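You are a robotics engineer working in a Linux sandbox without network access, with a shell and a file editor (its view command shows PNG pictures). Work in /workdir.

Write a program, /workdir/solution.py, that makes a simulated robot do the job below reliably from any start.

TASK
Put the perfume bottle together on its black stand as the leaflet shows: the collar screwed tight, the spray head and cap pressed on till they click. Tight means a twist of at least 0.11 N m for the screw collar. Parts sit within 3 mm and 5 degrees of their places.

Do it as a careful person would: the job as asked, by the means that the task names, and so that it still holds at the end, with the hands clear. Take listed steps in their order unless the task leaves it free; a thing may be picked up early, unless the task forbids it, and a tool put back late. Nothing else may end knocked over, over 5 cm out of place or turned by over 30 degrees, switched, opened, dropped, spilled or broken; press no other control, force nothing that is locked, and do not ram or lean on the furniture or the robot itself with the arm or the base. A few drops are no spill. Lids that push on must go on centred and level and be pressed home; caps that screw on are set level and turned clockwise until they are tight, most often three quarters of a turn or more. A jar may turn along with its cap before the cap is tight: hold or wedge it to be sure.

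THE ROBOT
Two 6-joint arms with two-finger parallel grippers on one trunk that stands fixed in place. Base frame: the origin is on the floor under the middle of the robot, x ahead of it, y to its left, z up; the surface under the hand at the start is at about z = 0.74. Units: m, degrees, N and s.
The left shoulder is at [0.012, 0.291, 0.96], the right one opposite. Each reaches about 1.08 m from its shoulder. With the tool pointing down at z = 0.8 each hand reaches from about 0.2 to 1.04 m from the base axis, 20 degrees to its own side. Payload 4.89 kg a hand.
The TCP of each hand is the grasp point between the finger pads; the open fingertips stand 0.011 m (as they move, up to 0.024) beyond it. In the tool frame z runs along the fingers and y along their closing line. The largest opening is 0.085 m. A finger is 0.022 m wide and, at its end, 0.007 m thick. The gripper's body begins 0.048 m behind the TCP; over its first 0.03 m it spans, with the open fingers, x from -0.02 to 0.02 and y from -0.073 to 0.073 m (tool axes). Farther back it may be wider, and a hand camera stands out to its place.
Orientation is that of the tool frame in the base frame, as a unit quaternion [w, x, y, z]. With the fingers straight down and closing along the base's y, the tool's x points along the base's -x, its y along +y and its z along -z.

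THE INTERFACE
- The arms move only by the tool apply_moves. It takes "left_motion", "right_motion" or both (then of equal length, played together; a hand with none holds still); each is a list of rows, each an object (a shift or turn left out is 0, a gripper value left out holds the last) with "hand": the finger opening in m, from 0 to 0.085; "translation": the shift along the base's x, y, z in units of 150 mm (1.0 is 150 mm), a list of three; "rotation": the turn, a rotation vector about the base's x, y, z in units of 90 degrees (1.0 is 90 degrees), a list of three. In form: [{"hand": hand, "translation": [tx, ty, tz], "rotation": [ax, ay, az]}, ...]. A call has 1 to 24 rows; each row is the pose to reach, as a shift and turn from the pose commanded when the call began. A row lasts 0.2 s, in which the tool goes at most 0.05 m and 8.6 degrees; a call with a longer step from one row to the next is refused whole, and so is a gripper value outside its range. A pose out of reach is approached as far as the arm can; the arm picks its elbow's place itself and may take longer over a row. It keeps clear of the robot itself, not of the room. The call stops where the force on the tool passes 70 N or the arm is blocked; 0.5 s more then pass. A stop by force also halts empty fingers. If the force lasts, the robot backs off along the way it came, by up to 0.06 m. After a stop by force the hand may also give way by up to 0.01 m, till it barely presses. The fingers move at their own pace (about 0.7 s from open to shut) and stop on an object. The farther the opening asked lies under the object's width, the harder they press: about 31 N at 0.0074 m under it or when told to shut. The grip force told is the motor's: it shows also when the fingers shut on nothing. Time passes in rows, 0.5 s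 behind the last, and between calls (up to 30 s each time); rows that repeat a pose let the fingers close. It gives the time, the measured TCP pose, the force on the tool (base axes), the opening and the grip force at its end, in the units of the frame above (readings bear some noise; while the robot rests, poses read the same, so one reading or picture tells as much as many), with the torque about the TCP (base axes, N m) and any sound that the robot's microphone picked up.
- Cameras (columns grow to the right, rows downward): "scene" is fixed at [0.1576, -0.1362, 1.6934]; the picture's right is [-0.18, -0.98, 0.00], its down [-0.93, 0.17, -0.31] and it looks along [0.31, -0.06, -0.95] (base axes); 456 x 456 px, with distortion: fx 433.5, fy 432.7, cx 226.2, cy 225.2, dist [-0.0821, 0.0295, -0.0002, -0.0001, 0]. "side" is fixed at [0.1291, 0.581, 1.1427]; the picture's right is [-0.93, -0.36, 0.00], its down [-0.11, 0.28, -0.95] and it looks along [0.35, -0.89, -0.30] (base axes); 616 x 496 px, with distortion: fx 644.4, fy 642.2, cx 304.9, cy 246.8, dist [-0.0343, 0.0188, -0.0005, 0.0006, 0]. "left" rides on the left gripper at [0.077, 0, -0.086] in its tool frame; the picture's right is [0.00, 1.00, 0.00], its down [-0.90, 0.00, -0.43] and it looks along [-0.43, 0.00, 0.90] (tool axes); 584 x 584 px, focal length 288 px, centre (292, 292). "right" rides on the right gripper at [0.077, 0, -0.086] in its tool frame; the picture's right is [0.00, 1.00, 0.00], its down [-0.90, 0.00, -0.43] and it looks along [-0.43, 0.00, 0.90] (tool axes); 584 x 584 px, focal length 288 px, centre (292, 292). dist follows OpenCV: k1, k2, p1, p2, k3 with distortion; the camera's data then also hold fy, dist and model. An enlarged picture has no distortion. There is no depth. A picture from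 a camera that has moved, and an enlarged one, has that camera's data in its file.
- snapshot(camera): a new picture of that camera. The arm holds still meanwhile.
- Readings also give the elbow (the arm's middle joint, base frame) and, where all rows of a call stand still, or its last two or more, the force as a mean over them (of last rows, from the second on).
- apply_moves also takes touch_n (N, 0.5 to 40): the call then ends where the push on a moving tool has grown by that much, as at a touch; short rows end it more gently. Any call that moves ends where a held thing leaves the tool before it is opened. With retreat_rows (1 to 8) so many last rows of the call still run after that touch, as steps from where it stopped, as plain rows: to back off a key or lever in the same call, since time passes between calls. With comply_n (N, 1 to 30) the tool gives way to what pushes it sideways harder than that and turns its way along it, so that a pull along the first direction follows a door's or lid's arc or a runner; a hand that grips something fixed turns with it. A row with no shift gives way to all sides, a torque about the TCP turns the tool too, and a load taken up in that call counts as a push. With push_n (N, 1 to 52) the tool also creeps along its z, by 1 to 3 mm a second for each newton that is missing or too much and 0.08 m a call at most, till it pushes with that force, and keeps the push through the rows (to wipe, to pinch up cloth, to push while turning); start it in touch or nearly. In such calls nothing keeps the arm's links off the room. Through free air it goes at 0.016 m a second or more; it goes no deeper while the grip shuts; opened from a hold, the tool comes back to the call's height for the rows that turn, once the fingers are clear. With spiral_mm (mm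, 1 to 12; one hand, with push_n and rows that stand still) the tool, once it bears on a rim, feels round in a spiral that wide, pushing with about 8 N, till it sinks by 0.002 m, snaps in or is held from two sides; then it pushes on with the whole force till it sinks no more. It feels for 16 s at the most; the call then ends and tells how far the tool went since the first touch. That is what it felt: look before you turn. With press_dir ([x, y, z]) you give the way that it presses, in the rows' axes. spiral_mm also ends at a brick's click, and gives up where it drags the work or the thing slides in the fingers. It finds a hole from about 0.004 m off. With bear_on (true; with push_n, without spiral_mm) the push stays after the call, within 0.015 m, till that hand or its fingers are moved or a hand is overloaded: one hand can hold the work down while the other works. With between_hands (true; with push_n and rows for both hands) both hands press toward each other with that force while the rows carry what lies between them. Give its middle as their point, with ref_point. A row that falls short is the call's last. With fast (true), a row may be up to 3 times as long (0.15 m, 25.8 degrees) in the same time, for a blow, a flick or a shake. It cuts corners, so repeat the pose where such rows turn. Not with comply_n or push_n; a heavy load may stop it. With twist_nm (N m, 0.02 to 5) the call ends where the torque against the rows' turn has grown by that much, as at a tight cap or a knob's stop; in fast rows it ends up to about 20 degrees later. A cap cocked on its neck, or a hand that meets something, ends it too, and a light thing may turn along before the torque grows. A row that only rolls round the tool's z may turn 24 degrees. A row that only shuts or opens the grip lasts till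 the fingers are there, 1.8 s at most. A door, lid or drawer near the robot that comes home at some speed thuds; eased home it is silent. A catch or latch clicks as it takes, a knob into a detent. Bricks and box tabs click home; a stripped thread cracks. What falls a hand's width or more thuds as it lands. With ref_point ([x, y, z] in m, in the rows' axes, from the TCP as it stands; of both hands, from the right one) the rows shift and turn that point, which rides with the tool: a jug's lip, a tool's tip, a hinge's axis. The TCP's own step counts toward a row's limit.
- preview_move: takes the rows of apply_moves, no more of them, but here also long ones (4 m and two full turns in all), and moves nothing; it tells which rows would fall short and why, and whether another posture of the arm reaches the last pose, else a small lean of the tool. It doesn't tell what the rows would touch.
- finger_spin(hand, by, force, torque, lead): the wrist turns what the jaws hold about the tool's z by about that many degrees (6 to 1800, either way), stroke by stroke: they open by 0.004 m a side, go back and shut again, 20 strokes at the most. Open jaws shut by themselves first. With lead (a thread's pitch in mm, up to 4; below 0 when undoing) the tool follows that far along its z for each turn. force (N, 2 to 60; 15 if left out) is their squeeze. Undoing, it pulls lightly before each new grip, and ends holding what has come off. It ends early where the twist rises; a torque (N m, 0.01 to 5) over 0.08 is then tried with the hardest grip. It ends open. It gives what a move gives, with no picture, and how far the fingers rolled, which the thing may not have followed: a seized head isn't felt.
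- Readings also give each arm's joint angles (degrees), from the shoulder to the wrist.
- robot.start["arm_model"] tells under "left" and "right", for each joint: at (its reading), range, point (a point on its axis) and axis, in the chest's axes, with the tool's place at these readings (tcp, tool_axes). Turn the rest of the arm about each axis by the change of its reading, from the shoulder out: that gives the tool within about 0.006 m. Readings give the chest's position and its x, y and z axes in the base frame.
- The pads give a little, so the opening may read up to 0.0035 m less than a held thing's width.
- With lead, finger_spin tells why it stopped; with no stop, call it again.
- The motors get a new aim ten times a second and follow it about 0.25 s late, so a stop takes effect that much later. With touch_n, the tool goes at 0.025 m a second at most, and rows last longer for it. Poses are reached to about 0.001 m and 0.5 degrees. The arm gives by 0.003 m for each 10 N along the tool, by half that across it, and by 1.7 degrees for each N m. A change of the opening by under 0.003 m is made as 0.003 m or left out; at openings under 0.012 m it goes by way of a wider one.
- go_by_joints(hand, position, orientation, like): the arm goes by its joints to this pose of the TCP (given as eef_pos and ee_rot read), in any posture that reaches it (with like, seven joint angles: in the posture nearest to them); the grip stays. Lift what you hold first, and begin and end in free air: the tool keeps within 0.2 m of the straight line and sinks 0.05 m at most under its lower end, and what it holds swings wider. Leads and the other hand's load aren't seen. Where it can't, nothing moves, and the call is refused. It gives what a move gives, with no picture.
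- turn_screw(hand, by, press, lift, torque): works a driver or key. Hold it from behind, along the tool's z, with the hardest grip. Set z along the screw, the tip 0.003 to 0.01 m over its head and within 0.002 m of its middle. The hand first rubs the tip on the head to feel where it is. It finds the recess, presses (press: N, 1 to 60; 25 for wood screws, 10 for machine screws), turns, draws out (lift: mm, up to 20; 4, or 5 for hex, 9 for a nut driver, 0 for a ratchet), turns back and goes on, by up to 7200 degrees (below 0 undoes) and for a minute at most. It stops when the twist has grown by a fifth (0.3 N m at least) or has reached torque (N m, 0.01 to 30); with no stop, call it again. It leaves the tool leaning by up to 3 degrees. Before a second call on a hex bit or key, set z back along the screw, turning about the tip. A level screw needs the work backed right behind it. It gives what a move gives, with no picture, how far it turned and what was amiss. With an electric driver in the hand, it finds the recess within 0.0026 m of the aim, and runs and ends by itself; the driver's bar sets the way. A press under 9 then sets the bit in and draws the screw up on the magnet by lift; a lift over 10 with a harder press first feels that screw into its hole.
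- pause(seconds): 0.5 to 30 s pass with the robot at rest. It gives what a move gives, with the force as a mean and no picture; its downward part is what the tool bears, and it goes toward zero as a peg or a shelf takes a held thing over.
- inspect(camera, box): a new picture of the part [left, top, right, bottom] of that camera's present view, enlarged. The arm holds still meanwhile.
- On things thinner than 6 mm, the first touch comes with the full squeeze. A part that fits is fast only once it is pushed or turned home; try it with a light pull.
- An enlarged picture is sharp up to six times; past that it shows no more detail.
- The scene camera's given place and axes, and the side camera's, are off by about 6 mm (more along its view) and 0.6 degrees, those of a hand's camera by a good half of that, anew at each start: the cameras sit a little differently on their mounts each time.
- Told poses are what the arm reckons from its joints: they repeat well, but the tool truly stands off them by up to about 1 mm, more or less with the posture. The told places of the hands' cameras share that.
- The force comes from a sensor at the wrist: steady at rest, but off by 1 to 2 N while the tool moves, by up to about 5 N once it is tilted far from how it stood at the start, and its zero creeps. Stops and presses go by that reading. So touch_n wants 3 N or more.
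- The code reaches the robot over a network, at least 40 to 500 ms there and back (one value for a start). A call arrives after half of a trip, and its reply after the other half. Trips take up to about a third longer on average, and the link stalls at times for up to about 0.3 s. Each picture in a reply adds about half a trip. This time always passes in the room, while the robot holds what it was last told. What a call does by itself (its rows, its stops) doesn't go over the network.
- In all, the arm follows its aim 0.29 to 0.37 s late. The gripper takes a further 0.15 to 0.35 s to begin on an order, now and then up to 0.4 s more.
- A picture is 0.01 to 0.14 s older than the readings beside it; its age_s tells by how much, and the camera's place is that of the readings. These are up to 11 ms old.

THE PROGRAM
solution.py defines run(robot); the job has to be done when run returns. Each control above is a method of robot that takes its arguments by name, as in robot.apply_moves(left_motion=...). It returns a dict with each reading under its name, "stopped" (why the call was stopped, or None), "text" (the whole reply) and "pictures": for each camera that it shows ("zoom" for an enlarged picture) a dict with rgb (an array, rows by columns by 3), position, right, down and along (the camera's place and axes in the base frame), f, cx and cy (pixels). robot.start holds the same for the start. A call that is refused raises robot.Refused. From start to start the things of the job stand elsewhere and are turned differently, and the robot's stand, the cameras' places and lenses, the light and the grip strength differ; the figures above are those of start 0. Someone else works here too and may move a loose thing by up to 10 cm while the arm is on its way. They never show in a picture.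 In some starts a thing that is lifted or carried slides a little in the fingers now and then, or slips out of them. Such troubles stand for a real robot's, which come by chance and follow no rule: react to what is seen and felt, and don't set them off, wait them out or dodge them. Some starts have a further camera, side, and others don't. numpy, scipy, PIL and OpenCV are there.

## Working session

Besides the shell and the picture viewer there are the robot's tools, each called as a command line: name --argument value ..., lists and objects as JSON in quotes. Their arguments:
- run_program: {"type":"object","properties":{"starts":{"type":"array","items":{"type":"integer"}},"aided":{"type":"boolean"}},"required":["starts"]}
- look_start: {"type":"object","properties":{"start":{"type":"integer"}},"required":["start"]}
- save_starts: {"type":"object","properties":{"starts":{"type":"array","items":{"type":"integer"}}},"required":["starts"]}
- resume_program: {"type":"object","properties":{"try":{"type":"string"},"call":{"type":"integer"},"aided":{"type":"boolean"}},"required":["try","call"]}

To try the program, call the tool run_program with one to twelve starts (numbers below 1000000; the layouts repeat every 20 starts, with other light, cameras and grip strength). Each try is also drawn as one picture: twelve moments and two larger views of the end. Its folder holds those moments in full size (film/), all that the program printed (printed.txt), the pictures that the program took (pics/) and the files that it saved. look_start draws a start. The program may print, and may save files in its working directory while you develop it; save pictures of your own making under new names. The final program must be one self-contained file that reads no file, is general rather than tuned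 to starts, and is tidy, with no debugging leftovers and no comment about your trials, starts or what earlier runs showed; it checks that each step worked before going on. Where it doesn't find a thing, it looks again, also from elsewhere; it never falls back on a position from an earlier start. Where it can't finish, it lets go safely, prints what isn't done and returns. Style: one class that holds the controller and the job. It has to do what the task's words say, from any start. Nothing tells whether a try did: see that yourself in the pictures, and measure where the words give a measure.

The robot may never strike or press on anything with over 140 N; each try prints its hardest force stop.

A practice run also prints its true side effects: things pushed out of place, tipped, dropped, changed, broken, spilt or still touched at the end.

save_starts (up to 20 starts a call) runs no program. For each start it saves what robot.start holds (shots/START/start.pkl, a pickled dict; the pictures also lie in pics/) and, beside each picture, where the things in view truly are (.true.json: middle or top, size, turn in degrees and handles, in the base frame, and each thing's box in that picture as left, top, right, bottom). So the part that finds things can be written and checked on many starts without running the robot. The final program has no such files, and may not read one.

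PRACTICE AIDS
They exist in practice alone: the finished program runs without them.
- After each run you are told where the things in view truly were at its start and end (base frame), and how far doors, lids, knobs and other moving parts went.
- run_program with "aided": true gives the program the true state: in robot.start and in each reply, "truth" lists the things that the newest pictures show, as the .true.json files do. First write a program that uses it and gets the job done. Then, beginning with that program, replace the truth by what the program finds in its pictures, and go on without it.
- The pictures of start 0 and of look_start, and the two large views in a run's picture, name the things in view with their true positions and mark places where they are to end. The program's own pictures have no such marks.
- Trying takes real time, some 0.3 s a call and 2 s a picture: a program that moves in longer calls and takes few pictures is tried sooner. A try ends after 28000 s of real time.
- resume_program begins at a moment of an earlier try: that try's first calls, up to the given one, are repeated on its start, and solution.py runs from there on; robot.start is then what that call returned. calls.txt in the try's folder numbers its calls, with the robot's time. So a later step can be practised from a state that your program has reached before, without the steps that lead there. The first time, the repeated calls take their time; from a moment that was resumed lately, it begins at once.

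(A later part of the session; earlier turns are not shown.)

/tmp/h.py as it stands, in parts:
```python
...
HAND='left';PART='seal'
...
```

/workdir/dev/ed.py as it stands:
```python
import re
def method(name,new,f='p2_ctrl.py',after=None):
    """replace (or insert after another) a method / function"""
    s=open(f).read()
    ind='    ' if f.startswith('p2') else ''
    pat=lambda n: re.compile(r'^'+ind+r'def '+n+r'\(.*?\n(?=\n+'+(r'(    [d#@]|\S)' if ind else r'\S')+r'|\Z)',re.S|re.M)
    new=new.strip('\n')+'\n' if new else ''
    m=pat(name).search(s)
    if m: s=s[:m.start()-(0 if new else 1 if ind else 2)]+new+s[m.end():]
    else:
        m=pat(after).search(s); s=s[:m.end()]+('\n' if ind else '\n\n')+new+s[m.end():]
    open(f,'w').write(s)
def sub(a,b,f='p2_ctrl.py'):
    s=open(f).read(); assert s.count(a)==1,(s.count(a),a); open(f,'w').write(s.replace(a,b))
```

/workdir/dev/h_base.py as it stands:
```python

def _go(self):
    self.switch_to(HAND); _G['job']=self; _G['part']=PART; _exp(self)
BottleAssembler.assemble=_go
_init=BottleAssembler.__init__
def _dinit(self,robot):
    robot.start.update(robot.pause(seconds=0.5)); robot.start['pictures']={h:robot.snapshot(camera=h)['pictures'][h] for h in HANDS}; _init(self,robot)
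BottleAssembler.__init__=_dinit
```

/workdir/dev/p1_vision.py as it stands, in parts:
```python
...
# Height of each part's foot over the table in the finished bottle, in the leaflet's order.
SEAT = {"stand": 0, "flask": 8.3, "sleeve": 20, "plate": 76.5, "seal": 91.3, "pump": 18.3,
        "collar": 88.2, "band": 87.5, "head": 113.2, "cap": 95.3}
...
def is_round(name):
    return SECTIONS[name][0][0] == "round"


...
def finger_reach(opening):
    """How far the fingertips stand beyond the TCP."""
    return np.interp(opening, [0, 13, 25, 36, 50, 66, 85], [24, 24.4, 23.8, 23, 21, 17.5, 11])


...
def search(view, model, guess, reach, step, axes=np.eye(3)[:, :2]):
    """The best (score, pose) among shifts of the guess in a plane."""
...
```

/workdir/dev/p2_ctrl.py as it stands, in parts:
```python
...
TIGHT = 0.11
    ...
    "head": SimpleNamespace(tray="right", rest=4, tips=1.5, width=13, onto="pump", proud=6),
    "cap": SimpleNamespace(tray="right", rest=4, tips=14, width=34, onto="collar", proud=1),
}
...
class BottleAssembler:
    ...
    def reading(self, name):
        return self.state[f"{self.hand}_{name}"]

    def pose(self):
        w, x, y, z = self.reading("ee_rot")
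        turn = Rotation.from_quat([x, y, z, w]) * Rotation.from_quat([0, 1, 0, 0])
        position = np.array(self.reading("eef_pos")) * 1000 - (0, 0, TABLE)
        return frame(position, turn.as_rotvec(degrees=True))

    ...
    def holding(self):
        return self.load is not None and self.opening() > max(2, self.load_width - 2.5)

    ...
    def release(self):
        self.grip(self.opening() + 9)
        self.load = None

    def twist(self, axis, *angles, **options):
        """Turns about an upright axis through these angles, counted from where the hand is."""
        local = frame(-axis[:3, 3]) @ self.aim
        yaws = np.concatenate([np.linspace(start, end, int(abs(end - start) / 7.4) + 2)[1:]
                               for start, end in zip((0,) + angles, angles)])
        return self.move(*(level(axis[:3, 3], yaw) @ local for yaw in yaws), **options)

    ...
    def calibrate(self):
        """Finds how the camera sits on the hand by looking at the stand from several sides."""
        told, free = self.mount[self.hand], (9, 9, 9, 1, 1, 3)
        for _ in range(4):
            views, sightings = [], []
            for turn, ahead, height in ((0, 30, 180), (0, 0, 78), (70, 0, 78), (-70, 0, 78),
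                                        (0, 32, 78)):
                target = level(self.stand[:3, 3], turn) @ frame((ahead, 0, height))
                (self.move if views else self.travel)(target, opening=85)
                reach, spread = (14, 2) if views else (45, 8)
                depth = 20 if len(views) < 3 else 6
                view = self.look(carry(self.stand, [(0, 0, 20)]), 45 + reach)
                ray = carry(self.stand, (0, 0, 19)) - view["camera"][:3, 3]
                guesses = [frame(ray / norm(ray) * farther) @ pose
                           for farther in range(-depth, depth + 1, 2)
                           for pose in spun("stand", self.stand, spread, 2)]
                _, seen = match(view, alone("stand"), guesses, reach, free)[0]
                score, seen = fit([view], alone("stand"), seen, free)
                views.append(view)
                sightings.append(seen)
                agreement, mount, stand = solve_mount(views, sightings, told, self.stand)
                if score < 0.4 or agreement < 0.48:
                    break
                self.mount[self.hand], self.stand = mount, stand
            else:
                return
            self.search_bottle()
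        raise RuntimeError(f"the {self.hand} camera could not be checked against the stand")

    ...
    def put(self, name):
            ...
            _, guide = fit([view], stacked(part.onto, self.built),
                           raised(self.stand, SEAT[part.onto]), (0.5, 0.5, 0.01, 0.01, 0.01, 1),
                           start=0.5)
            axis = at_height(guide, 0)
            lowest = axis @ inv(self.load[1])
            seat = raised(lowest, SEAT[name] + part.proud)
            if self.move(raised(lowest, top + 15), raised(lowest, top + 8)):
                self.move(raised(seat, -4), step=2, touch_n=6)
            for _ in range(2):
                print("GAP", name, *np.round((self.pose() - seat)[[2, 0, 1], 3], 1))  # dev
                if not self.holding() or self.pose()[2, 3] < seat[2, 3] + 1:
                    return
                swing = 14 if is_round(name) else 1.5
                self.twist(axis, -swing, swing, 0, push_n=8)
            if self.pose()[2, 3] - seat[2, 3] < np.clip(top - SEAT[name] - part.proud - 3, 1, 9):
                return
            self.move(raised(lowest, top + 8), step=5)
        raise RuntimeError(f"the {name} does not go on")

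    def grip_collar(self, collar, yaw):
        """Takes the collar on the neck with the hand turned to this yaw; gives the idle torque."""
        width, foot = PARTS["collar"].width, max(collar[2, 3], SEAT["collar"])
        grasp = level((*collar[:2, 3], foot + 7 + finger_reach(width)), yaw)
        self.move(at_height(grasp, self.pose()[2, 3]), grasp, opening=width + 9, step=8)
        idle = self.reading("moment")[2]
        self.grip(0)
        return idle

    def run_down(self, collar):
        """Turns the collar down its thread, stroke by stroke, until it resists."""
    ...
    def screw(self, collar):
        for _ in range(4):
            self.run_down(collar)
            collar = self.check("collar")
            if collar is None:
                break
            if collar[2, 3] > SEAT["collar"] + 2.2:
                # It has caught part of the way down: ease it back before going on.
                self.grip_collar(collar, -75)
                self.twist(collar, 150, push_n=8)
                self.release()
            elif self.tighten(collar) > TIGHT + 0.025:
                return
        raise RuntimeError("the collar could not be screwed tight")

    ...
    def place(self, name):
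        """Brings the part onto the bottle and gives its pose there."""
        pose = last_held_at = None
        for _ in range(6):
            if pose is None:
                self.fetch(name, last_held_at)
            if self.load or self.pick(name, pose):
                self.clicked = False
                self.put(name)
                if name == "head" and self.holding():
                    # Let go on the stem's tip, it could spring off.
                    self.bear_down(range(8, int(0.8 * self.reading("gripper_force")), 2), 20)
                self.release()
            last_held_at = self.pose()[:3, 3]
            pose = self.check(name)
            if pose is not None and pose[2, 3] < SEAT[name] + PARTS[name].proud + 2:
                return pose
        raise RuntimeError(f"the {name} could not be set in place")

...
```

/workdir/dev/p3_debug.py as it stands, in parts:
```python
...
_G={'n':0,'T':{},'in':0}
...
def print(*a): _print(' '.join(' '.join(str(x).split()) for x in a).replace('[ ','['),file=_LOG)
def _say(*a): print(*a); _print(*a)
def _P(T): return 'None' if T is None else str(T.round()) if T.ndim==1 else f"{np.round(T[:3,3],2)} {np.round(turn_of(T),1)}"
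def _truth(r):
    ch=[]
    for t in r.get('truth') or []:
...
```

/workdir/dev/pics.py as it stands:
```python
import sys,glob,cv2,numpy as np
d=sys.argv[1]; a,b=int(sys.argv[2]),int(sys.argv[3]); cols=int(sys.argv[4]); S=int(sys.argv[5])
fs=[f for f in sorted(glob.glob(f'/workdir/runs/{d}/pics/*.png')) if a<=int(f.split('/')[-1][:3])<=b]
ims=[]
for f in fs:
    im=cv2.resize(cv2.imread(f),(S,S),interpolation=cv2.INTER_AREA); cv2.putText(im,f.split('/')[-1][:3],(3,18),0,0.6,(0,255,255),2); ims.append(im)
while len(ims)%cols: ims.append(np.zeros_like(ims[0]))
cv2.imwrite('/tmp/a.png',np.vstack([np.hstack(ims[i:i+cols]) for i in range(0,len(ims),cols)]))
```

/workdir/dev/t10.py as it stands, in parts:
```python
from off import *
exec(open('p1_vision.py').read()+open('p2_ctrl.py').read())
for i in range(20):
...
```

```bash
cd /workdir/runs; cut -c1-150 042*/log.txt
```

```text
TRUE stand(528,-147,0,20,-102,0) flask(528,-148,8,97,-102,0) sleeve(528,-148,20,80,-102,0) plate(528,-148,76,88,-102,0) seal(527,-148,95,106,-102,0) p
#1 ap l n15 t235.3 [528.5 -147.8 124.5] [-0.1 -0.4 -11.9] F [0.4, 2.1, 7.9] Mz 0.01 o 16.0 35 push_n=8 
TRUE seal(528,-148,94,105,-102,0)
#2 ap l n15 t239.3 [528.5 -147.3 122.8] [-0.2 -0.7 -11.9] F [-0.8, 0.1, 11.8] Mz -0.01 o 16.0 35 push_n=11 
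TRUE seal(529,-148,92,103,-102,0)
#3 ap l n15 t243.2 [528.5 -147.9 120.6] [-0.5 -0.7 -12.1] F [-0.6, -0.2, 12.9] Mz -0.03 o 16.0 35 push_n=14 
TRUE seal(528,-148,91,102,-101,0)
#4 ap l n15 t247.1 [528.5 -147.8 119. ] [-0.1 -0.9 -12.2] F [1.1, 0.3, 16.2] Mz -0.04 o 15.6 34 push_n=17 
TRUE seal(528,-148,91,102,-114,0)
#5 ap l n15 t251.0 [529.2 -147.5 118.2] [-0.5 -0.7 -12.2] F [0.2, 1.1, 20.1] Mz -0.09 o 15.6 34 push_n=20 
TRUE seal(529,-148,91,102,-118,1)
#6 ap l n15 t255.0 [529.7 -147.7 118.2] [-0.4 -0.8 -12.2] F [0.0, 1.3, 22.0] Mz -0.11 o 16.0 35 push_n=23 
TRUE seal(528,-148,91,103,-124,4)
#7 ap l n15 t258.9 [529.3 -147.2 111.1] [-0.3 -0.5 -12.5] F [-2.7, 0.6, 26.8] Mz -0.23 o 16.4 35 push_n=26 
TRUE flask(528,-147,8,97,-100,0) plate(528,-147,76,87,-100,0) seal(528,-148,91,103,-123,3)
CLICK sealH False 26
#8 ap l n8 t261.4 [528. -146.3 124.1] [-0.3 -0.3 -12.1] F [0.6, -0.2, -1.3] Mz 0.0 o 16.4 35  
TRUE flask(527,-146,21,110,-100,1) sleeve(528,-147,20,80,-100,0) plate(527,-146,89,101,-100,1) seal(527,-146,104,116,-123,3)
#9 ap l n1 t262.9 [528. -146.4 124.1] [-0.3 -0.3 -12.1] F [0.8, -0.1, 0.0] Mz 0.0 o 25.6 0  
TRUE flask(528,-147,8,97,-102,0) plate(528,-147,76,87,-102,0) seal(528,-147,91,103,-124,3)
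Not done: flask, sleeve, plate, seal, pump, collar, band, head, cap.
```

```bash
cd /workdir/runs; cat > /tmp/q.py <<'EOF'
import glob,re,sys
for d in sorted(sum((glob.glob(f'/workdir/runs/{p}_start*') for p in sys.argv[1:]),[])):
    try: L=open(d+'/log.txt').read().split('\n')
    except: continue
    out=[];st=None;s0=None;z0=None
    for l in L:
        m=re.search(r'stand\(([-\d,]*)\)',l)
        if m: st=int(m[1].split(',')[4])
        if l.startswith('#') and ' ap ' in l: last=l
        if l.startswith('torque'):
            if s0 is None: s0=st
            z=float(re.search(r'\[([^]]*)\]',last)[1].split()[2]); z0=z0 or z
            out.append(f"{l.split()[1].replace('0.','.',1)}{ {'24.0':'F','24.4':'m','24.8':'c'}.get(re.search(r' o ([0-9.]+)',last)[1],'?'+re.search(r' o ([0-9.]+)',last)[1])}"+(f"({s0-st})" if st!=s0 else ''))
    if out: print(d.split('/')[-1].replace('_start','_'),last.split(' o ')[1].split()[1],*out,'slide',round(z0-z,1))
EOF
cp /tmp/q.py ../dev/tq.py; python /tmp/q.py 015 016 019 024 030 038
```

```text
015_0 0 .06?24.9 .08?24.9 .07?24.9 .07?24.9 .06?24.3 .11?23.9 .15?24.3 .18?24.3 .17?24.9 .15?24.9 .09?24.9 .14?24.3 slide 6.3
015_10 0 .01?24.1 .06?24.1 .07?24.1 .12m .16m .18c .17c .14c .06c .16?24.1 .19m .19c slide 5.9
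015_11 0 .05?23.9 .04?23.9 .08?23.9 .13?24.5 .18?24.5 .17c .17c .1c .01?24.5 .19?24.5 .22?24.5(2) .19c(2) slide 5.7
015_3 0 .01?24.3 .04?24.3 .07F .08F .1?24.3 .15?24.3 .18?24.3(2) .17?25.0(2) .15?25.0(2) .11?25.0(2) .1?24.3(2) .2?24.3(2) slide 4.4
015_5 0 .07m .08m .11m .16m .18m .17?24.9(2) .17?24.9(2) .14?24.9(2) .07m(2) .18?24.1(2) .23m(2) .21?24.9(2) slide 5.4
015_6 0 .02?24.5 .03F .07F .11?24.5 .14?24.5 .18?24.5 .16c .16c .09c .13?24.5 .21?24.5 .2c(2) slide 5.6
015_7 0 .04c .07c .09c .14c .13c .13c .07c .13?24.1 .17?24.5 .23?24.5 .19c .18c slide 5.4
015_8 0 .03c .04c .08c .12c .15c .14c .03?24.5 .17?24.5 .21?24.5(3) .19?24.5(6) .21?24.5(10) .24c(13) slide 2.7
015_9 0 .05?23.9 .06?23.9 .07?23.9 .1m .13m .2m .2c(2) .18c(2) .11c(2) .03c(2) .19?23.9(2) .21m(2) slide 4.6
016_12 0 .04c .05c .06c -.02m .06F .08F .11m .16m .19c .17c slide 4.2
016_13 0 .04F .07F .06F .11F .14?24.3 .18?24.3 .15c .15c .11c .09?24.3 .2?24.3 slide 4.5
016_14 0 .01?24.5 .08?24.5 .05?24.5 .11?24.1 .13?24.1 .16?24.5 .18?24.5(2) .19c(4) slide 1.6
016_3 0 .02?25.0 .04?25.0 .07?25.0 .1?25.0 .08?25.0 .01?25.0 .02?24.3 .12F .16?24.3 .17?24.3(2) .17?25.0(2) slide 4.0
019_12 0 .02c .06c .12c .09c .07c .08F .12m .2m .17c slide 4.2
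019_16 0 .02m .05m .06m .07m .1F .12F .22m .21m(2) slide 0.6
019_17 0 .01m .06?24.1 .07?24.1 .1m .14m .18m .16c .17c slide 2.6
019_18 0 .01c .07c .07m .09F .13F .16m .2m .23c slide 2.3
019_19 0 .04?24.9 .04?24.9 .09?24.9 .06?24.9 .06?24.9 .04?24.9 .1?23.9 .14?24.3 .18?24.3 .18?24.9 slide 4.1
019_3 0 .02F .04F .09F .13?24.3 .17?24.3 .18?25.0 slide 1.2
024_11 0 .02c .08c .06c .02?24.5 .07?23.9 .14?24.5 .18?24.5 .18c(2) slide 3.4
024_4 0 .03?24.3 .05F .07F .09?24.3 .12?24.3 .17?24.3(2) .17c(2) slide 1.8
030_101 0 .03F .04F .06F .09m .12m .15m .15c .14c .08c -.05m .15F .17m(4) slide 4.4
038_101 0 .03c .03c .04c .07c .05c .06m .06F .07m .11m .14m .15m .14c(2) slide 3.5
```

```bash
cd /workdir/dev && cat > /tmp/e.py <<'EOF'
from ed import *
sub('''            for _ in range(2):
                print("GAP", name, *np.round((self.pose() - seat)[[2, 0, 1], 3], 1))  # dev
                if not self.holding() or self.pose()[2, 3] < seat[2, 3] + 1:
                    return
                swing = 14 if is_round(name) else 1.5
                self.twist(axis, -swing, swing, 0, push_n=8)
            if self.pose()[2, 3] - seat[2, 3] < np.clip(top - SEAT[name] - part.proud - 3, 1, 9):
                return
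''','''            gap = self.work_in(axis, seat, 20 if is_round(name) else 1.5)
            if gap < np.clip(top - SEAT[name] - part.proud - 3, 1, 9) or not self.holding():
                return
''')
method('work_in','''
    def work_in(self, axis, seat, swing):
        """Twists a part that catches to and fro under a light push; gives the gap that is left."""
        for force in (8, 10, 12, 13, 14):
            gap = (self.pose() - seat)[2, 3]
            print("GAP", _G["part"], *np.round((self.pose() - seat)[[2, 0, 1], 3], 1))  # dev
            if gap < 1 or gap > 8 and force > 10 or not self.holding():
                break
            self.twist(axis, -swing, swing, 0, push_n=force)
        return (self.pose() - seat)[2, 3]
''',after='put')
method('tighten','''
    def tighten(self, collar, push):
        """Twists the collar, pressing down so that the stand stays put; gives the torque held."""
        idle, torques = self.grip_collar(collar, 65), [0] * 6
        for _ in range(17):
            self.twist(collar, -6, -6, push_n=push)
            torques = sorted(torques + [self.reading("moment")[2] - idle])
            print("torque", round(self.reading("moment")[2] - idle, 2))  # dev
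            if torques[-2] > TIGHT + 0.055 or torques[-6] > TIGHT + 0.025:
                break
        self.release()
        return torques[-2]
''')
sub('foot + 7 + finger_reach(width)','foot + 8.5 + finger_reach(width)')
sub('''        for _ in range(4):
            self.run_down(collar)''','''        for push, margin in ((12, 0.045), (14, 0.035), (15, 0.025), (13, 0.015)):
            self.run_down(collar)''')
sub('self.tighten(collar) > TIGHT + 0.025','self.tighten(collar, push) > TIGHT + margin')
sub('PARTS[name].proud + 2:','PARTS[name].proud + 1.7:')
sub('onto="collar", proud=1)','onto="collar", proud=1.4)')
sub('"seal": 91.3','"seal": 90.9','p1_vision.py')
EOF
PYTHONPATH=. python /tmp/e.py
./mk dev
```

```text
1381 ../solution.py
```

run_program --starts '[101,103,105,106,107,108,109,110]' --aided true

```text
start 101: the program ran to its end; ended at 606 s after 286 calls; force stops 0; side effects: none; picture: runs/043_start101/film.png
truly, at the start (base frame, m): perfume stand middle [0.528, -0.147, 0.75], turned -102.0 degrees; glass flask middle [0.522, 0.105, 0.788], turned -82.0 degrees; lacquer sleeve middle [0.599, 0.117, 0.774], turned -82.0 degrees; square shoulder plate middle [0.562, -0.285, 0.756], turned -87.0 degrees; neck seal middle [0.536, 0.011, 0.752], turned -82.0 degrees; pump with its dip tube middle [0.613, 0.023, 0.801], turned -82.0 degrees; neck band middle [0.453, -0.497, 0.743], turned -150.0 degrees; screw collar middle [0.479, -0.278, 0.754], turned -87.0 degrees; spray head middle [0.482, -0.332, 0.75], turned -87.0 degrees; round perfume cap middle [0.566, -0.371, 0.764], turned -87.0 degrees; bottle tray middle [0.566, 0.066, 0.787], turned -82.0 degrees; perfume leaflet middle [0.775, -0.156, 0.873], turned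 -96.0 degrees; trim tray middle [0.524, -0.325, 0.747], turned -87.0 degrees
truly, at the end (base frame, m): perfume stand middle [0.528, -0.147, 0.75], turned -103.0 degrees; glass flask middle [0.529, -0.147, 0.792], turned -103.0 degrees; lacquer sleeve middle [0.528, -0.147, 0.79], turned -103.0 degrees; square shoulder plate middle [0.528, -0.147, 0.822], turned -103.0 degrees; neck seal middle [0.528, -0.147, 0.836], turned -108.0 degrees; pump with its dip tube middle [0.529, -0.147, 0.809], turned -112.0 degrees; neck band middle [0.529, -0.147, 0.831], turned -165.0 degrees; screw collar middle [0.529, -0.147, 0.837], turned -107.0 degrees; spray head middle [0.529, -0.147, 0.861], turned -102.0 degrees; round perfume cap middle [0.529, -0.147, 0.855], turned -102.0 degrees; blue lead middle [0.605, -0.752, 0.742]; trim tray middle [0.524, -0.325, 0.747], turned -87.0 degrees; bottle tray middle [0.566, 0.066, 0.787], turned -82.0 degrees; blue plug middle [0.712, -0.724, 0.745], turned -94.0 degrees; lit mirror middle [0.836, -0.738, 0.845], turned -94.0 degrees
calls 286 built 9

start 103: the program ran to its end; ended at 579 s after 304 calls; force stops 0; side effects: none; picture: runs/043_start103/film.png
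truly, at the start (base frame, m): perfume stand middle [0.501, -0.076, 0.75], turned -96.0 degrees; glass flask middle [0.421, 0.177, 0.788], turned -88.0 degrees; lacquer sleeve middle [0.499, 0.179, 0.774], turned -88.0 degrees; square shoulder plate middle [0.526, -0.238, 0.756], turned -83.0 degrees; neck seal middle [0.423, 0.082, 0.752], turned -88.0 degrees; pump with its dip tube middle [0.501, 0.084, 0.801], turned -88.0 degrees; neck band middle [0.439, -0.351, 0.747], turned 2.0 degrees; screw collar middle [0.443, -0.236, 0.754], turned -83.0 degrees; spray head middle [0.45, -0.291, 0.75], turned -83.0 degrees; round perfume cap middle [0.537, -0.323, 0.764], turned -83.0 degrees; perfume leaflet middle [0.695, -0.004, 0.873], turned -90.0 degrees; trim tray middle [0.491, -0.281, 0.747], turned -83.0 degrees; bottle tray middle [0.46, 0.133, 0.787], turned -88.0 degrees; blue lead middle [0.61, -0.677, 0.742]; blue plug middle [0.713, -0.636, 0.745], turned -86.0 degrees; purple pyjama top middle [0.878, -0.442, 0.784], its own corners (two of the hem, then the upper outer ends) [[0.971, -0.428, 0.743], [0.869, -0.461, 0.742], [0.95, -0.308, 0.752], [0.951, -0.497, 0.741]], the middle of its top edge [0.766, -0.417, 0.744], 12% lying open
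truly, at the end (base frame, m): perfume stand middle [0.502, -0.076, 0.75], turned -97.0 degrees; glass flask middle [0.502, -0.076, 0.792], turned -97.0 degrees; lacquer sleeve middle [0.502, -0.076, 0.79], turned -97.0 degrees; square shoulder plate middle [0.502, -0.076, 0.822], turned -97.0 degrees; neck seal middle [0.502, -0.076, 0.836], turned -100.0 degrees; pump with its dip tube middle [0.502, -0.076, 0.809], turned -75.0 degrees; neck band middle [0.502, -0.077, 0.831], turned -177.0 degrees; screw collar middle [0.502, -0.076, 0.837], turned -103.0 degrees; spray head middle [0.502, -0.076, 0.86], turned -104.0 degrees; round perfume cap middle [0.502, -0.076, 0.855], turned -106.0 degrees; bottle tray middle [0.46, 0.133, 0.787], turned -88.0 degrees; trim tray middle [0.491, -0.281, 0.747], turned -83.0 degrees; blue lead middle [0.61, -0.677, 0.742]; blue plug middle [0.713, -0.636, 0.745], turned -86.0 degrees; blue plug middle [0.716, -0.704, 0.744], turned -86.0 degrees
calls 302 built 9

start 105: the program ran to its end; ended at 529 s after 286 calls; force stops 0; side effects: none; picture: runs/043_start105/film.png
truly, at the start (base frame, m): perfume stand middle [0.611, 0.069, 0.75], turned -97.0 degrees; glass flask middle [0.541, 0.295, 0.788], turned -76.0 degrees; lacquer sleeve middle [0.616, 0.314, 0.774], turned -76.0 degrees; square shoulder plate middle [0.659, -0.107, 0.756], turned -84.0 degrees; neck seal middle [0.564, 0.203, 0.752], turned -76.0 degrees; pump with its dip tube middle [0.64, 0.222, 0.801], turned -76.0 degrees; neck band middle [0.608, -0.312, 0.743], turned -37.0 degrees; screw collar middle [0.576, -0.104, 0.754], turned -84.0 degrees; spray head middle [0.582, -0.158, 0.75], turned -84.0 degrees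; round perfume cap middle [0.669, -0.192, 0.764], turned -84.0 degrees; bottle tray middle [0.589, 0.261, 0.787], turned -76.0 degrees; perfume leaflet middle [0.836, 0.09, 0.873], turned -86.0 degrees; trim tray middle [0.624, -0.149, 0.747], turned -84.0 degrees
truly, at the end (base frame, m): perfume stand middle [0.611, 0.07, 0.75], turned -99.0 degrees; glass flask middle [0.611, 0.07, 0.792], turned -99.0 degrees; lacquer sleeve middle [0.611, 0.07, 0.79], turned -99.0 degrees; square shoulder plate middle [0.611, 0.07, 0.822], turned -98.0 degrees; neck seal middle [0.611, 0.07, 0.836], turned -103.0 degrees; pump with its dip tube middle [0.611, 0.07, 0.809], turned -108.0 degrees; neck band middle [0.611, 0.07, 0.831], turned -53.0 degrees; screw collar middle [0.611, 0.07, 0.837], turned -107.0 degrees; spray head middle [0.611, 0.07, 0.86], turned -126.0 degrees; round perfume cap middle [0.611, 0.07, 0.855], turned -100.0 degrees; bottle tray middle [0.589, 0.261, 0.787], turned -76.0 degrees; trim tray middle [0.624, -0.149, 0.747], turned -84.0 degrees; blue lead middle [0.766, -0.55, 0.742]; blue plug middle [0.867, -0.506, 0.745], turned -84.0 degrees; blue plug middle [0.873, -0.573, 0.744], turned -84.0 degrees
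calls 286 built 9

start 106: the program ran to its end; ended at 656 s after 282 calls; force stops 0; side effects: none; picture: runs/043_start106/film.png
truly, at the start (base frame, m): perfume stand middle [0.536, 0.056, 0.75], turned -66.0 degrees; glass flask middle [0.421, 0.288, 0.788], turned -80.0 degrees; lacquer sleeve middle [0.498, 0.301, 0.774], turned -80.0 degrees; square shoulder plate middle [0.555, -0.098, 0.756], turned -83.0 degrees; neck seal middle [0.437, 0.194, 0.752], turned -80.0 degrees; pump with its dip tube middle [0.514, 0.207, 0.801], turned -80.0 degrees; neck band middle [0.492, -0.303, 0.743], turned 55.0 degrees; screw collar middle [0.472, -0.096, 0.754], turned -83.0 degrees; spray head middle [0.478, -0.15, 0.75], turned -83.0 degrees; round perfume cap middle [0.565, -0.183, 0.764], turned -83.0 degrees; perfume leaflet middle [0.709, 0.2, 0.873], turned -84.0 degrees; trim tray middle [0.519, -0.141, 0.747], turned -83.0 degrees; bottle tray middle [0.466, 0.25, 0.787], turned -80.0 degrees
truly, at the end (base frame, m): perfume stand middle [0.536, 0.056, 0.75], turned -66.0 degrees; glass flask middle [0.537, 0.056, 0.792], turned -66.0 degrees; lacquer sleeve middle [0.537, 0.056, 0.79], turned -67.0 degrees; square shoulder plate middle [0.537, 0.056, 0.822], turned -67.0 degrees; neck seal middle [0.537, 0.056, 0.836], turned -72.0 degrees; pump with its dip tube middle [0.537, 0.056, 0.809], turned -79.0 degrees; neck band middle [0.537, 0.056, 0.831], turned 73.0 degrees; screw collar middle [0.537, 0.056, 0.837], turned -71.0 degrees; spray head middle [0.537, 0.056, 0.86], turned -68.0 degrees; round perfume cap middle [0.537, 0.056, 0.855], turned -67.0 degrees; bottle tray middle [0.466, 0.25, 0.787], turned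 -80.0 degrees; blue lead middle [0.646, -0.544, 0.742]; trim tray middle [0.519, -0.14, 0.747], turned -83.0 degrees; blue plug middle [0.747, -0.5, 0.745], turned -85.0 degrees; perfume leaflet middle [0.709, 0.2, 0.873], turned -84.0 degrees; blue plug middle [0.752, -0.568, 0.744], turned -85.0 degrees
calls 282 built 9

start 107: the program ran to its end; ended at 557 s after 285 calls; force stops 0; side effects: none; picture: runs/043_start107/film.png
truly, at the start (base frame, m): perfume stand middle [0.512, 0.025, 0.75], turned -114.0 degrees; glass flask middle [0.481, 0.294, 0.788], turned -83.0 degrees; lacquer sleeve middle [0.559, 0.303, 0.774], turned -83.0 degrees; square shoulder plate middle [0.566, -0.112, 0.756], turned -85.0 degrees; neck seal middle [0.492, 0.2, 0.752], turned -83.0 degrees; pump with its dip tube middle [0.57, 0.209, 0.801], turned -83.0 degrees; neck band middle [0.495, -0.212, 0.747], turned -85.0 degrees; screw collar middle [0.483, -0.108, 0.754], turned -85.0 degrees; spray head middle [0.488, -0.163, 0.75], turned -85.0 degrees; round perfume cap middle [0.574, -0.198, 0.764], turned -85.0 degrees; bottle tray middle [0.524, 0.254, 0.787], turned -83.0 degrees; trim tray middle [0.529, -0.154, 0.747], turned -85.0 degrees; perfume leaflet middle [0.759, 0.062, 0.873], turned -85.0 degrees; purple pyjama top middle [0.945, -0.3, 0.784], its own corners (two of the hem, then the upper outer ends) [[1.038, -0.283, 0.743], [0.936, -0.319, 0.742], [1.014, -0.164, 0.752], [1.019, -0.353, 0.741]], the middle of its top edge [0.832, -0.278, 0.744], 12% lying open; blue plug middle [0.785, -0.498, 0.745], turned -85.0 degrees; blue lead middle [0.683, -0.542, 0.742]
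truly, at the end (base frame, m): perfume stand middle [0.513, 0.026, 0.75], turned -105.0 degrees; glass flask middle [0.513, 0.026, 0.792], turned -105.0 degrees; lacquer sleeve middle [0.513, 0.026, 0.79], turned -105.0 degrees; square shoulder plate middle [0.513, 0.026, 0.822], turned -106.0 degrees; neck seal middle [0.514, 0.026, 0.836], turned -109.0 degrees; pump with its dip tube middle [0.513, 0.026, 0.809], turned -114.0 degrees; neck band middle [0.513, 0.026, 0.831], turned -7.0 degrees; screw collar middle [0.513, 0.026, 0.837], turned -133.0 degrees; spray head middle [0.513, 0.026, 0.861], turned -74.0 degrees; round perfume cap middle [0.513, 0.026, 0.855], turned -106.0 degrees; bottle tray middle [0.524, 0.254, 0.787], turned -83.0 degrees; trim tray middle [0.529, -0.154, 0.747], turned -85.0 degrees; blue lead middle [0.683, -0.542, 0.742]; blue plug middle [0.785, -0.498, 0.745], turned -85.0 degrees; blue plug middle [0.789, -0.566, 0.744], turned -85.0 degrees
calls 285 built 9

start 108: the program ran to its end; ended at 579 s after 292 calls; force stops 0; side effects: none; picture: runs/043_start108/film.png
truly, at the start (base frame, m): perfume stand middle [0.611, -0.001, 0.75], turned -58.0 degrees; glass flask middle [0.505, 0.299, 0.788], turned -86.0 degrees; lacquer sleeve middle [0.583, 0.304, 0.774], turned -86.0 degrees; square shoulder plate middle [0.617, -0.148, 0.756], turned -84.0 degrees; neck seal middle [0.511, 0.205, 0.752], turned -86.0 degrees; pump with its dip tube middle [0.589, 0.209, 0.801], turned -86.0 degrees; neck band middle [0.547, -0.249, 0.747], turned -84.0 degrees; screw collar middle [0.534, -0.144, 0.754], turned -84.0 degrees; spray head middle [0.54, -0.199, 0.75], turned -84.0 degrees; round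 perfume cap middle [0.626, -0.234, 0.764], turned -84.0 degrees; trim tray middle [0.581, -0.19, 0.747], turned -84.0 degrees; perfume leaflet middle [0.79, 0.098, 0.873], turned -81.0 degrees; bottle tray middle [0.546, 0.257, 0.787], turned -86.0 degrees; blue lead middle [0.744, -0.578, 0.742]; purple pyjama top middle [0.998, -0.328, 0.784], its own corners (two of the hem, then the upper outer ends) [[1.091, -0.309, 0.743], [0.99, -0.348, 0.742], [1.063, -0.19, 0.752], [1.074, -0.379, 0.741]], the middle of its top edge [0.885, -0.31, 0.744], 12% lying open; blue plug middle [0.851, -0.599, 0.744], turned -83.0 degrees
truly, at the end (base frame, m): perfume stand middle [0.628, 0.061, 0.75], turned -42.0 degrees; glass flask middle [0.628, 0.061, 0.792], turned -43.0 degrees; lacquer sleeve middle [0.628, 0.06, 0.79], turned -43.0 degrees; square shoulder plate middle [0.628, 0.06, 0.822], turned -42.0 degrees; neck seal middle [0.629, 0.061, 0.836], turned -47.0 degrees; pump with its dip tube middle [0.629, 0.061, 0.809], turned -54.0 degrees; neck band middle [0.629, 0.061, 0.831], turned -42.0 degrees; screw collar middle [0.628, 0.061, 0.837], turned -67.0 degrees; spray head middle [0.629, 0.061, 0.861], turned -132.0 degrees; round perfume cap middle [0.628, 0.061, 0.855], turned -126.0 degrees; bottle tray middle [0.546, 0.257, 0.787], turned -86.0 degrees; trim tray middle [0.581, -0.19, 0.747], turned -84.0 degrees; blue lead middle [0.744, -0.578, 0.742]; blue plug middle [0.844, -0.531, 0.745], turned -83.0 degrees
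calls 292 built 9

start 109: the program ran to its end; ended at 586 s after 313 calls; force stops 0; side effects: none; picture: runs/043_start109/film.png
truly, at the start (base frame, m): perfume stand middle [0.544, 0.048, 0.75], turned -70.0 degrees; glass flask middle [0.486, 0.254, 0.788], turned -92.0 degrees; lacquer sleeve middle [0.564, 0.251, 0.774], turned -92.0 degrees; square shoulder plate middle [0.54, -0.163, 0.756], turned -97.0 degrees; neck seal middle [0.482, 0.159, 0.752], turned -92.0 degrees; pump with its dip tube middle [0.56, 0.156, 0.801], turned -92.0 degrees; neck band middle [0.448, -0.353, 0.743], turned 8.0 degrees; screw collar middle [0.46, -0.141, 0.754], turned -97.0 degrees; spray head middle [0.453, -0.196, 0.75], turned -97.0 degrees; round perfume cap middle [0.53, -0.248, 0.764], turned -97.0 degrees; trim tray middle [0.496, -0.196, 0.747], turned -97.0 degrees; purple pyjama top middle [0.879, -0.401, 0.784], its own corners (two of the hem, then the upper outer ends) [[0.973, -0.398, 0.743], [0.868, -0.42, 0.742], [0.967, -0.277, 0.752], [0.945, -0.465, 0.741]], the middle of its top edge [0.771, -0.364, 0.744], 12% lying open; bottle tray middle [0.522, 0.207, 0.787], turned -92.0 degrees; blue plug middle [0.692, -0.575, 0.745], turned -93.0 degrees; lit mirror middle [0.816, -0.588, 0.845], turned -93.0 degrees; blue lead middle [0.586, -0.604, 0.742]
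truly, at the end (base frame, m): perfume stand middle [0.544, 0.049, 0.75], turned -73.0 degrees; glass flask middle [0.544, 0.049, 0.792], turned -74.0 degrees; lacquer sleeve middle [0.544, 0.049, 0.79], turned -74.0 degrees; square shoulder plate middle [0.544, 0.049, 0.822], turned -73.0 degrees; neck seal middle [0.544, 0.049, 0.836], turned -78.0 degrees; pump with its dip tube middle [0.544, 0.049, 0.809], turned -82.0 degrees; neck band middle [0.544, 0.049, 0.831], turned 28.0 degrees; screw collar middle [0.544, 0.049, 0.837], turned -81.0 degrees; spray head middle [0.544, 0.049, 0.86], turned -73.0 degrees; round perfume cap middle [0.544, 0.049, 0.855], turned -72.0 degrees; blue lead middle [0.586, -0.604, 0.742]; trim tray middle [0.496, -0.196, 0.747], turned -97.0 degrees; bottle tray middle [0.522, 0.207, 0.787], turned -92.0 degrees; blue plug middle [0.692, -0.575, 0.745], turned -93.0 degrees; blue plug middle [0.687, -0.643, 0.744], turned -93.0 degrees; lit mirror middle [0.816, -0.588, 0.845], turned -93.0 degrees
calls 313 built 9

start 110: the program ran to its end; ended at 635 s after 286 calls; force stops 0; side effects: none; picture: runs/043_start110/film.png
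truly, at the start (base frame, m): perfume stand middle [0.586, -0.083, 0.75], turned -75.0 degrees; glass flask middle [0.513, 0.173, 0.788], turned -86.0 degrees; lacquer sleeve middle [0.591, 0.179, 0.774], turned -86.0 degrees; square shoulder plate middle [0.598, -0.234, 0.756], turned -98.0 degrees; neck seal middle [0.52, 0.078, 0.752], turned -86.0 degrees; pump with its dip tube middle [0.598, 0.084, 0.801], turned -86.0 degrees; neck band middle [0.531, -0.425, 0.743], turned -81.0 degrees; screw collar middle [0.518, -0.211, 0.754], turned -98.0 degrees; spray head middle [0.511, -0.265, 0.75], turned -98.0 degrees; round perfume cap middle [0.587, -0.319, 0.764], turned -98.0 degrees; bottle tray middle [0.554, 0.131, 0.787], turned -86.0 degrees; perfume leaflet middle [0.778, -0.007, 0.873], turned -91.0 degrees; trim tray middle [0.553, -0.266, 0.747], turned -98.0 degrees
truly, at the end (base frame, m): perfume stand middle [0.587, -0.083, 0.75], turned -78.0 degrees; glass flask middle [0.587, -0.083, 0.792], turned -78.0 degrees; lacquer sleeve middle [0.587, -0.083, 0.79], turned -78.0 degrees; square shoulder plate middle [0.587, -0.083, 0.822], turned -78.0 degrees; neck seal middle [0.587, -0.083, 0.836], turned -82.0 degrees; pump with its dip tube middle [0.587, -0.082, 0.809], turned -86.0 degrees; neck band middle [0.588, -0.083, 0.831], turned -61.0 degrees; screw collar middle [0.587, -0.083, 0.837], turned -87.0 degrees; spray head middle [0.587, -0.082, 0.86], turned -78.0 degrees; round perfume cap middle [0.587, -0.083, 0.855], turned -77.0 degrees; blue lead middle [0.639, -0.672, 0.742]; bottle tray middle [0.554, 0.131, 0.787], turned -86.0 degrees; trim tray middle [0.553, -0.266, 0.747], turned -98.0 degrees; blue plug middle [0.744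, -0.639, 0.745], turned -91.0 degrees; blue plug middle [0.742, -0.707, 0.744], turned -91.0 degrees; lit mirror middle [0.869, -0.647, 0.845], turned -91.0 degrees
calls 286 built 9
```

```bash
cd /workdir/dev; ./sm 043; python tq.py 043; cat > tl <<'EOF'
#!/bin/bash
cd /workdir/runs; for d in $1_*; do echo $d $(for n in flask sleeve plate seal pump collar band head cap; do grep -o " $n([-0-9,]*)" $d/log.txt | tail -1 | awk -F, '{print $3"/"$6}' | tr -d ')'; done); done
EOF
chmod +x tl; ./tl 043
```

```text
043_start101 286 cal0.7 cal0.67 tq[0.15, 0.16, 0.21] headH12 cap17
043_start103 302 cal0.69 cal0.63 slid:flask(x-0.4 z-3.6 r0.3)#43 tq[0.16, 0.17, 0.2] rearr:band#218 ex0.48/1 (true 0) gap:head-1.3#262 headH10 cap22
043_start105 286 cal0.72 cal0.71 slid:sleeve(x-0.1 z-4.1 r0.0)#64 tq[0.14, 0.17, 0.2] headH14 cap17
043_start106 282 cal0.62 cal0.67 gap:collar1.9#155 tq[0.11, 0.17, 0.2] gap:band18.0#219 headH10 gap:cap9.4#264 cap22
043_start107 285 cal0.73 cal0.74 gap:collar6.5#155 gap:collar-1.6#156 tq[0.16, 0.17, 0.18] gap:band12.7#221 gap:band10.4#222 headH14 cap17
043_start108 292 cal0.64 cal0.64 slid:flask(x0.1 z-2.5 r0.1)#50 gap:collar7.1#162 gap:collar-1.1#163 tq[0.15, 0.2, 0.21] headH14 cap27
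043_start109 313 cal0.64 cal0.66 THUD#84 [#84 stopped in row 5 (right hand): the held thing left the tool; the commanded pose is now the] NOCHECK:plate#93 ex0.57/1 (true 0) gap:plate4.0#116 gap:plate4.0#117 gap:plate3.9#118 gap:plate3.9#119 gap:plate3.9#120 tq[0.15, 0.21, 0.21] slid:band(x0.1 z-2.3 r-0.2)#250 headH10 cap22
043_start110 286 cal0.7 cal0.69 tq[0.16, 0.19, 0.24] headH16 cap27
043_101 0 -.01c .0m .06F .09F .12m .15m .16c .15c .15c .08c .15m .21m slide 5.4
043_103 0 .03?24.3 .04F .06F .11F .14?24.3 .17?24.3 .16?24.9 .16?24.9 .1?24.9 .04?24.3 .2?24.3 slide 4.8
043_105 0 -.05?24.3 .0?24.3 .03F .07F .11?24.3 .14?24.3 .17?25.0 .13?25.0 .13?25.0 .02?25.0 .12F .2?24.3(2) slide 5.3
043_106 0 .02?24.6 .05?24.6 .07?24.6 .11?24.2 .17?24.2 .2?24.6 slide 0.5
043_107 0 .04m .07m .08m .13m .18m .16c .16c .09c -.04m .17F slide 4.3
043_108 0 .05?24.5 .05?24.5 .08?24.5 .11?24.5 .21?24.5 .15c .13c .06c .03?24.5 .2?24.5 slide 4.7
043_109 0 .02c .09c .07c .09?24.3 .12F .15?24.3 .21?24.3 .21?24.3(3) slide 2.3
043_110 0 .05c .09c .14c .14c .06c .13?23.9 .16m .19m .24m(3) slide 2.7
043_start101 8/0 20/0 76/0 91/0 18/0 88/0 87/0 115/0 95/0
043_start103 8/0 20/0 76/0 91/0 17/0 88/0 87/0 113/0 95/0
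043_start105 8/0 20/0 76/0 91/0 18/0 87/0 87/0 114/0 95/0
043_start106 8/0 20/0 76/0 91/0 18/0 88/0 87/0 113/1 95/0
043_start107 8/0 20/0 76/0 91/0 18/0 87/0 87/0 114/0 95/0
043_start108 8/0 20/0 76/0 91/0 17/0 88/0 87/0 115/0 95/0
043_start109 8/0 20/0 76/0 91/0 17/0 88/0 87/0 114/0 95/0
043_start110 8/0 20/0 76/0 91/0 18/0 88/0 87/0 114/1 95/0
```

```bash
cd /workdir/runs; for s in 101 103 105 108; do echo == $s; grep -A22 "GAP head" 043_start$s/log.txt | grep -v "^ match\|inspect" | sed '/place head/q' | cut -c1-150; done; grep -c . 043_start101/calls.txt; grep "gap\|GAP plate" -B1 -A1 043_start109/log.txt | cut -c1-170; grep "measure_load right True plate" 043_start109/log.txt
```

```text
== 101
GAP head -0.3 0.6 -0.3
>> put head None 
#247 ap r n15 t524.8 [529. -147.3 144.4] [-0.2 -0.3 -13.2] F [-1.9, 0.2, 7.8] Mz -0.04 o 12.8 35 push_n=8 
TRUE head(529,-147,118,132,-103,0)
#248 ap r n15 t528.7 [528.5 -147.3 142.8] [0. -0.3 -13.2] F [-0.4, 0.3, 10.0] Mz -0.03 o 12.8 35 push_n=10 
TRUE head(528,-147,117,130,-103,0)
#249 ap r n15 t532.7 [528.2 -146.8 140.4] [-0.1 -0.5 -13.2] F [0.2, -1.6, 12.3] Mz -0.02 o 12.8 35 push_n=12 heard: snap
TRUE head(528,-147,115,128,-103,0)
CLICK headH True 12
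#250 ap r n1 t534.4 [528. -146.9 140.4] [-0.1 -0.4 -13.2] F [-0.7, -0.1, 1.2] Mz -0.02 o 22.0 0  
#251 ap r n3 t536.0 [528.3 -147. 165.5] [-0.1 -0.5 -13.2] F [-0.8, 0.2, 0.8] Mz -0.03 o 22.0 0  
#252 ap r n3 t538.1 [499.7 -140.8 165.3] [0. -0.2 -13.2] F [-0.5, -0.2, 1.2] Mz -0.03 o 85.2 0  
>> check head [527.82 -147.51 115.38] [0.1 -0.2 -13. ] rise 2.2 off [-0.3 0.4] true (528, -147, 115, 128, -103, 0)
>> place head [527.82 -147.51 115.38] [0.1 -0.2 -13. ] 
== 103
GAP head -1.3 -0.1 -0.3
>> put head None 
#263 ap r n15 t507.4 [502.5 -76.2 140.5] [0. -0.2 -7.3] F [-0.3, -0.7, 7.0] Mz 0.0 o 12.9 36 push_n=8 
TRUE head(502,-76,116,129,-104,1)
#264 ap r n15 t511.1 [502.2 -76.5 138.4] [-0.2 -0. -7.2] F [1.0, 1.1, 9.6] Mz 0.0 o 12.9 36 push_n=10 heard: snap
TRUE head(502,-77,113,127,-104,0)
CLICK headH True 10
#265 ap r n1 t512.9 [502.1 -76.6 138.4] [-0.2 -0. -7.2] F [0.8, -0.1, 0.2] Mz 0.01 o 21.6 0  
TRUE head(502,-76,113,127,-104,0)
#266 ap r n3 t514.2 [502.3 -76.7 164.6] [-0.2 -0. -7.2] F [0.5, -0.1, 0.1] Mz -0.03 o 21.6 0  
#267 ap r n3 t516.2 [472. -72.7 164.9] [0.3 0.1 -7.2] F [0.7, -0.3, 0.1] Mz 0.01 o 85.2 0  
>> check head [501.66 -76.34 114.3 ] [0.1 -0.3 -7.1] rise 1.1 off [-0.3 0.2] true (502, -76, 113, 127, -104, 0)
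>> place head [501.66 -76.34 114.3 ] [0.1 -0.3 -7.1] 
== 105
GAP head -0.4 0.1 0.2
>> put head None 
#246 ap r n15 t453.5 [611.1 70.1 143.1] [0.4 -0.1 -8.3] F [-1.0, -0.4, 7.6] Mz 0.01 o 12.8 36 push_n=8 
TRUE head(611,70,118,131,-128,0)
#247 ap r n15 t457.2 [611.4 69.9 141.8] [0.1 -0.2 -8.1] F [-0.7, 0.1, 10.1] Mz 0.01 o 12.8 36 push_n=10 
TRUE head(611,70,117,130,-128,0)
#248 ap r n15 t460.9 [610.9 69.7 140.9] [0.5 -0.1 -8.1] F [0.1, 1.2, 12.9] Mz 0.03 o 12.8 36 push_n=12 
TRUE head(611,70,116,129,-128,0)
#249 ap r n15 t464.5 [611.1 70.2 138.4] [0.1 -0.1 -8.4] F [-0.3, -0.5, 13.3] Mz 0.01 o 12.8 36 push_n=14 heard: snap
TRUE seal(611,70,91,102,-103,0) pump(611,70,18,120,-108,0) head(611,70,113,127,-127,0)
CLICK headH True 14
#250 ap r n1 t466.4 [611. 70.1 138.4] [0.1 -0.1 -8.4] F [0.5, 0.5, -0.6] Mz 0.01 o 21.8 0  
TRUE head(611,70,114,127,-127,0)
#251 ap r n3 t467.7 [610.8 70.1 163.3] [0.1 -0.1 -8.4] F [0.4, 0.0, -1.1] Mz 0.0 o 21.8 0  
#252 ap r n3 t469.7 [581.6 73.8 163.5] [0.1 0. -8. ] F [0.1, 0.4, -0.2] Mz 0.01 o 85.1 0  
>> check head [610.39 70.32 114.12] [0.1 -0.3 -8.4] rise 0.9 off [-0.3 0.3] true (611, 70, 114, 127, -127, 0)
>> place head [610.39 70.32 114.12] [0.1 -0.3 -8.4] 
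== 108
GAP head -0.2 0.5 -0.1
>> put head None 
#250 ap r n15 t493.5 [627.7 61.3 144.1] [0.4 -0.1 -42.6] F [-1.6, -1.6, 8.5] Mz 0.01 o 12.8 38 push_n=8 
TRUE head(628,61,118,131,-133,0)
#251 ap r n15 t497.3 [627.1 60.7 143. ] [0.3 -0.2 -42.5] F [-0.3, -1.4, 10.3] Mz 0.01 o 12.8 38 push_n=10 
TRUE head(628,61,117,130,-133,0)
#252 ap r n15 t501.1 [627.4 60.4 142.1] [0.8 -0.3 -42.5] F [0.4, 0.0, 12.3] Mz 0.01 o 12.8 38 push_n=12 
TRUE head(628,60,116,130,-133,1)
#253 ap r n15 t504.9 [628.2 60.7 140.3] [0.4 -0.1 -42.5] F [-1.7, -0.6, 12.9] Mz 0.0 o 12.8 37 push_n=14 heard: snap
TRUE head(629,60,115,128,-133,0)
CLICK headH True 14
#254 ap r n1 t507.1 [627.9 60.6 140.3] [0.3 -0.1 -42.6] F [-0.3, -0.6, 0.2] Mz -0.01 o 22.0 0  
TRUE head(628,61,115,128,-133,0)
#255 ap r n3 t508.5 [627.8 60.4 163.4] [0.3 -0.1 -42.6] F [0.6, -0.1, 0.0] Mz -0.01 o 22.0 0  
#256 ap r n3 t510.5 [605.3 80.8 164. ] [0. 0.3 -42.6] F [-0.2, -0.5, 0.0] Mz 0.01 o 85.1 0  
>> check head [627.68 61.01 114.75] [0.2 0.1 -40.7] rise 1.6 off [0.2 -0. ] true (628, 61, 115, 128, -133, 0)
>> place head [627.68 61.01 114.75] [0.2 0.1 -40.7] 
286
TRUE plate(544,49,76,88,-70,0)
GAP plate 4.0 0.4 0.1
#117 ap r n4 t221.7 [544.5 48.9 102.4] [-0. -0.9 20. ] F [0.4, 0.2, 7.0] Mz 0.02 o 49.7 39 push_n=8 
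GAP plate 4.0 0.5 0.4
#118 ap r n4 t223.1 [544.5 49. 102.3] [-0. -0.9 19.9] F [-0.4, -1.1, 11.1] Mz 0.06 o 49.7 40 push_n=10 
TRUE plate(545,49,76,88,-70,0)
GAP plate 3.9 0.5 0.5
#119 ap r n4 t224.6 [544.4 49. 102.3] [0. -1.1 20.2] F [-0.7, -0.9, 10.4] Mz 0.06 o 49.7 39 push_n=12 
TRUE plate(544,49,76,88,-70,0)
GAP plate 3.9 0.4 0.5
#120 ap r n4 t226.0 [544.4 49.1 102.3] [-0. -0.9 20.1] F [-1.2, -1.2, 12.8] Mz 0.08 o 49.7 39 push_n=13 
GAP plate 3.9 0.4 0.6
#121 ap r n4 t227.5 [544.4 49.1 102.2] [-0. -0.9 20.4] F [-0.4, -1.4, 13.0] Mz 0.09 o 49.7 40 push_n=14 
>> measure_load right True plate [-0.51 -0.16 -21.84] [-0.2 1.1 -0.1]
>> measure_load right True plate [0.08 -0.17 -21.81] [-0.2 0.8 -0.2]
>> measure_load right True plate [0.15 -0.17 -21.88] [-0.1 0.6 -0.4]
```

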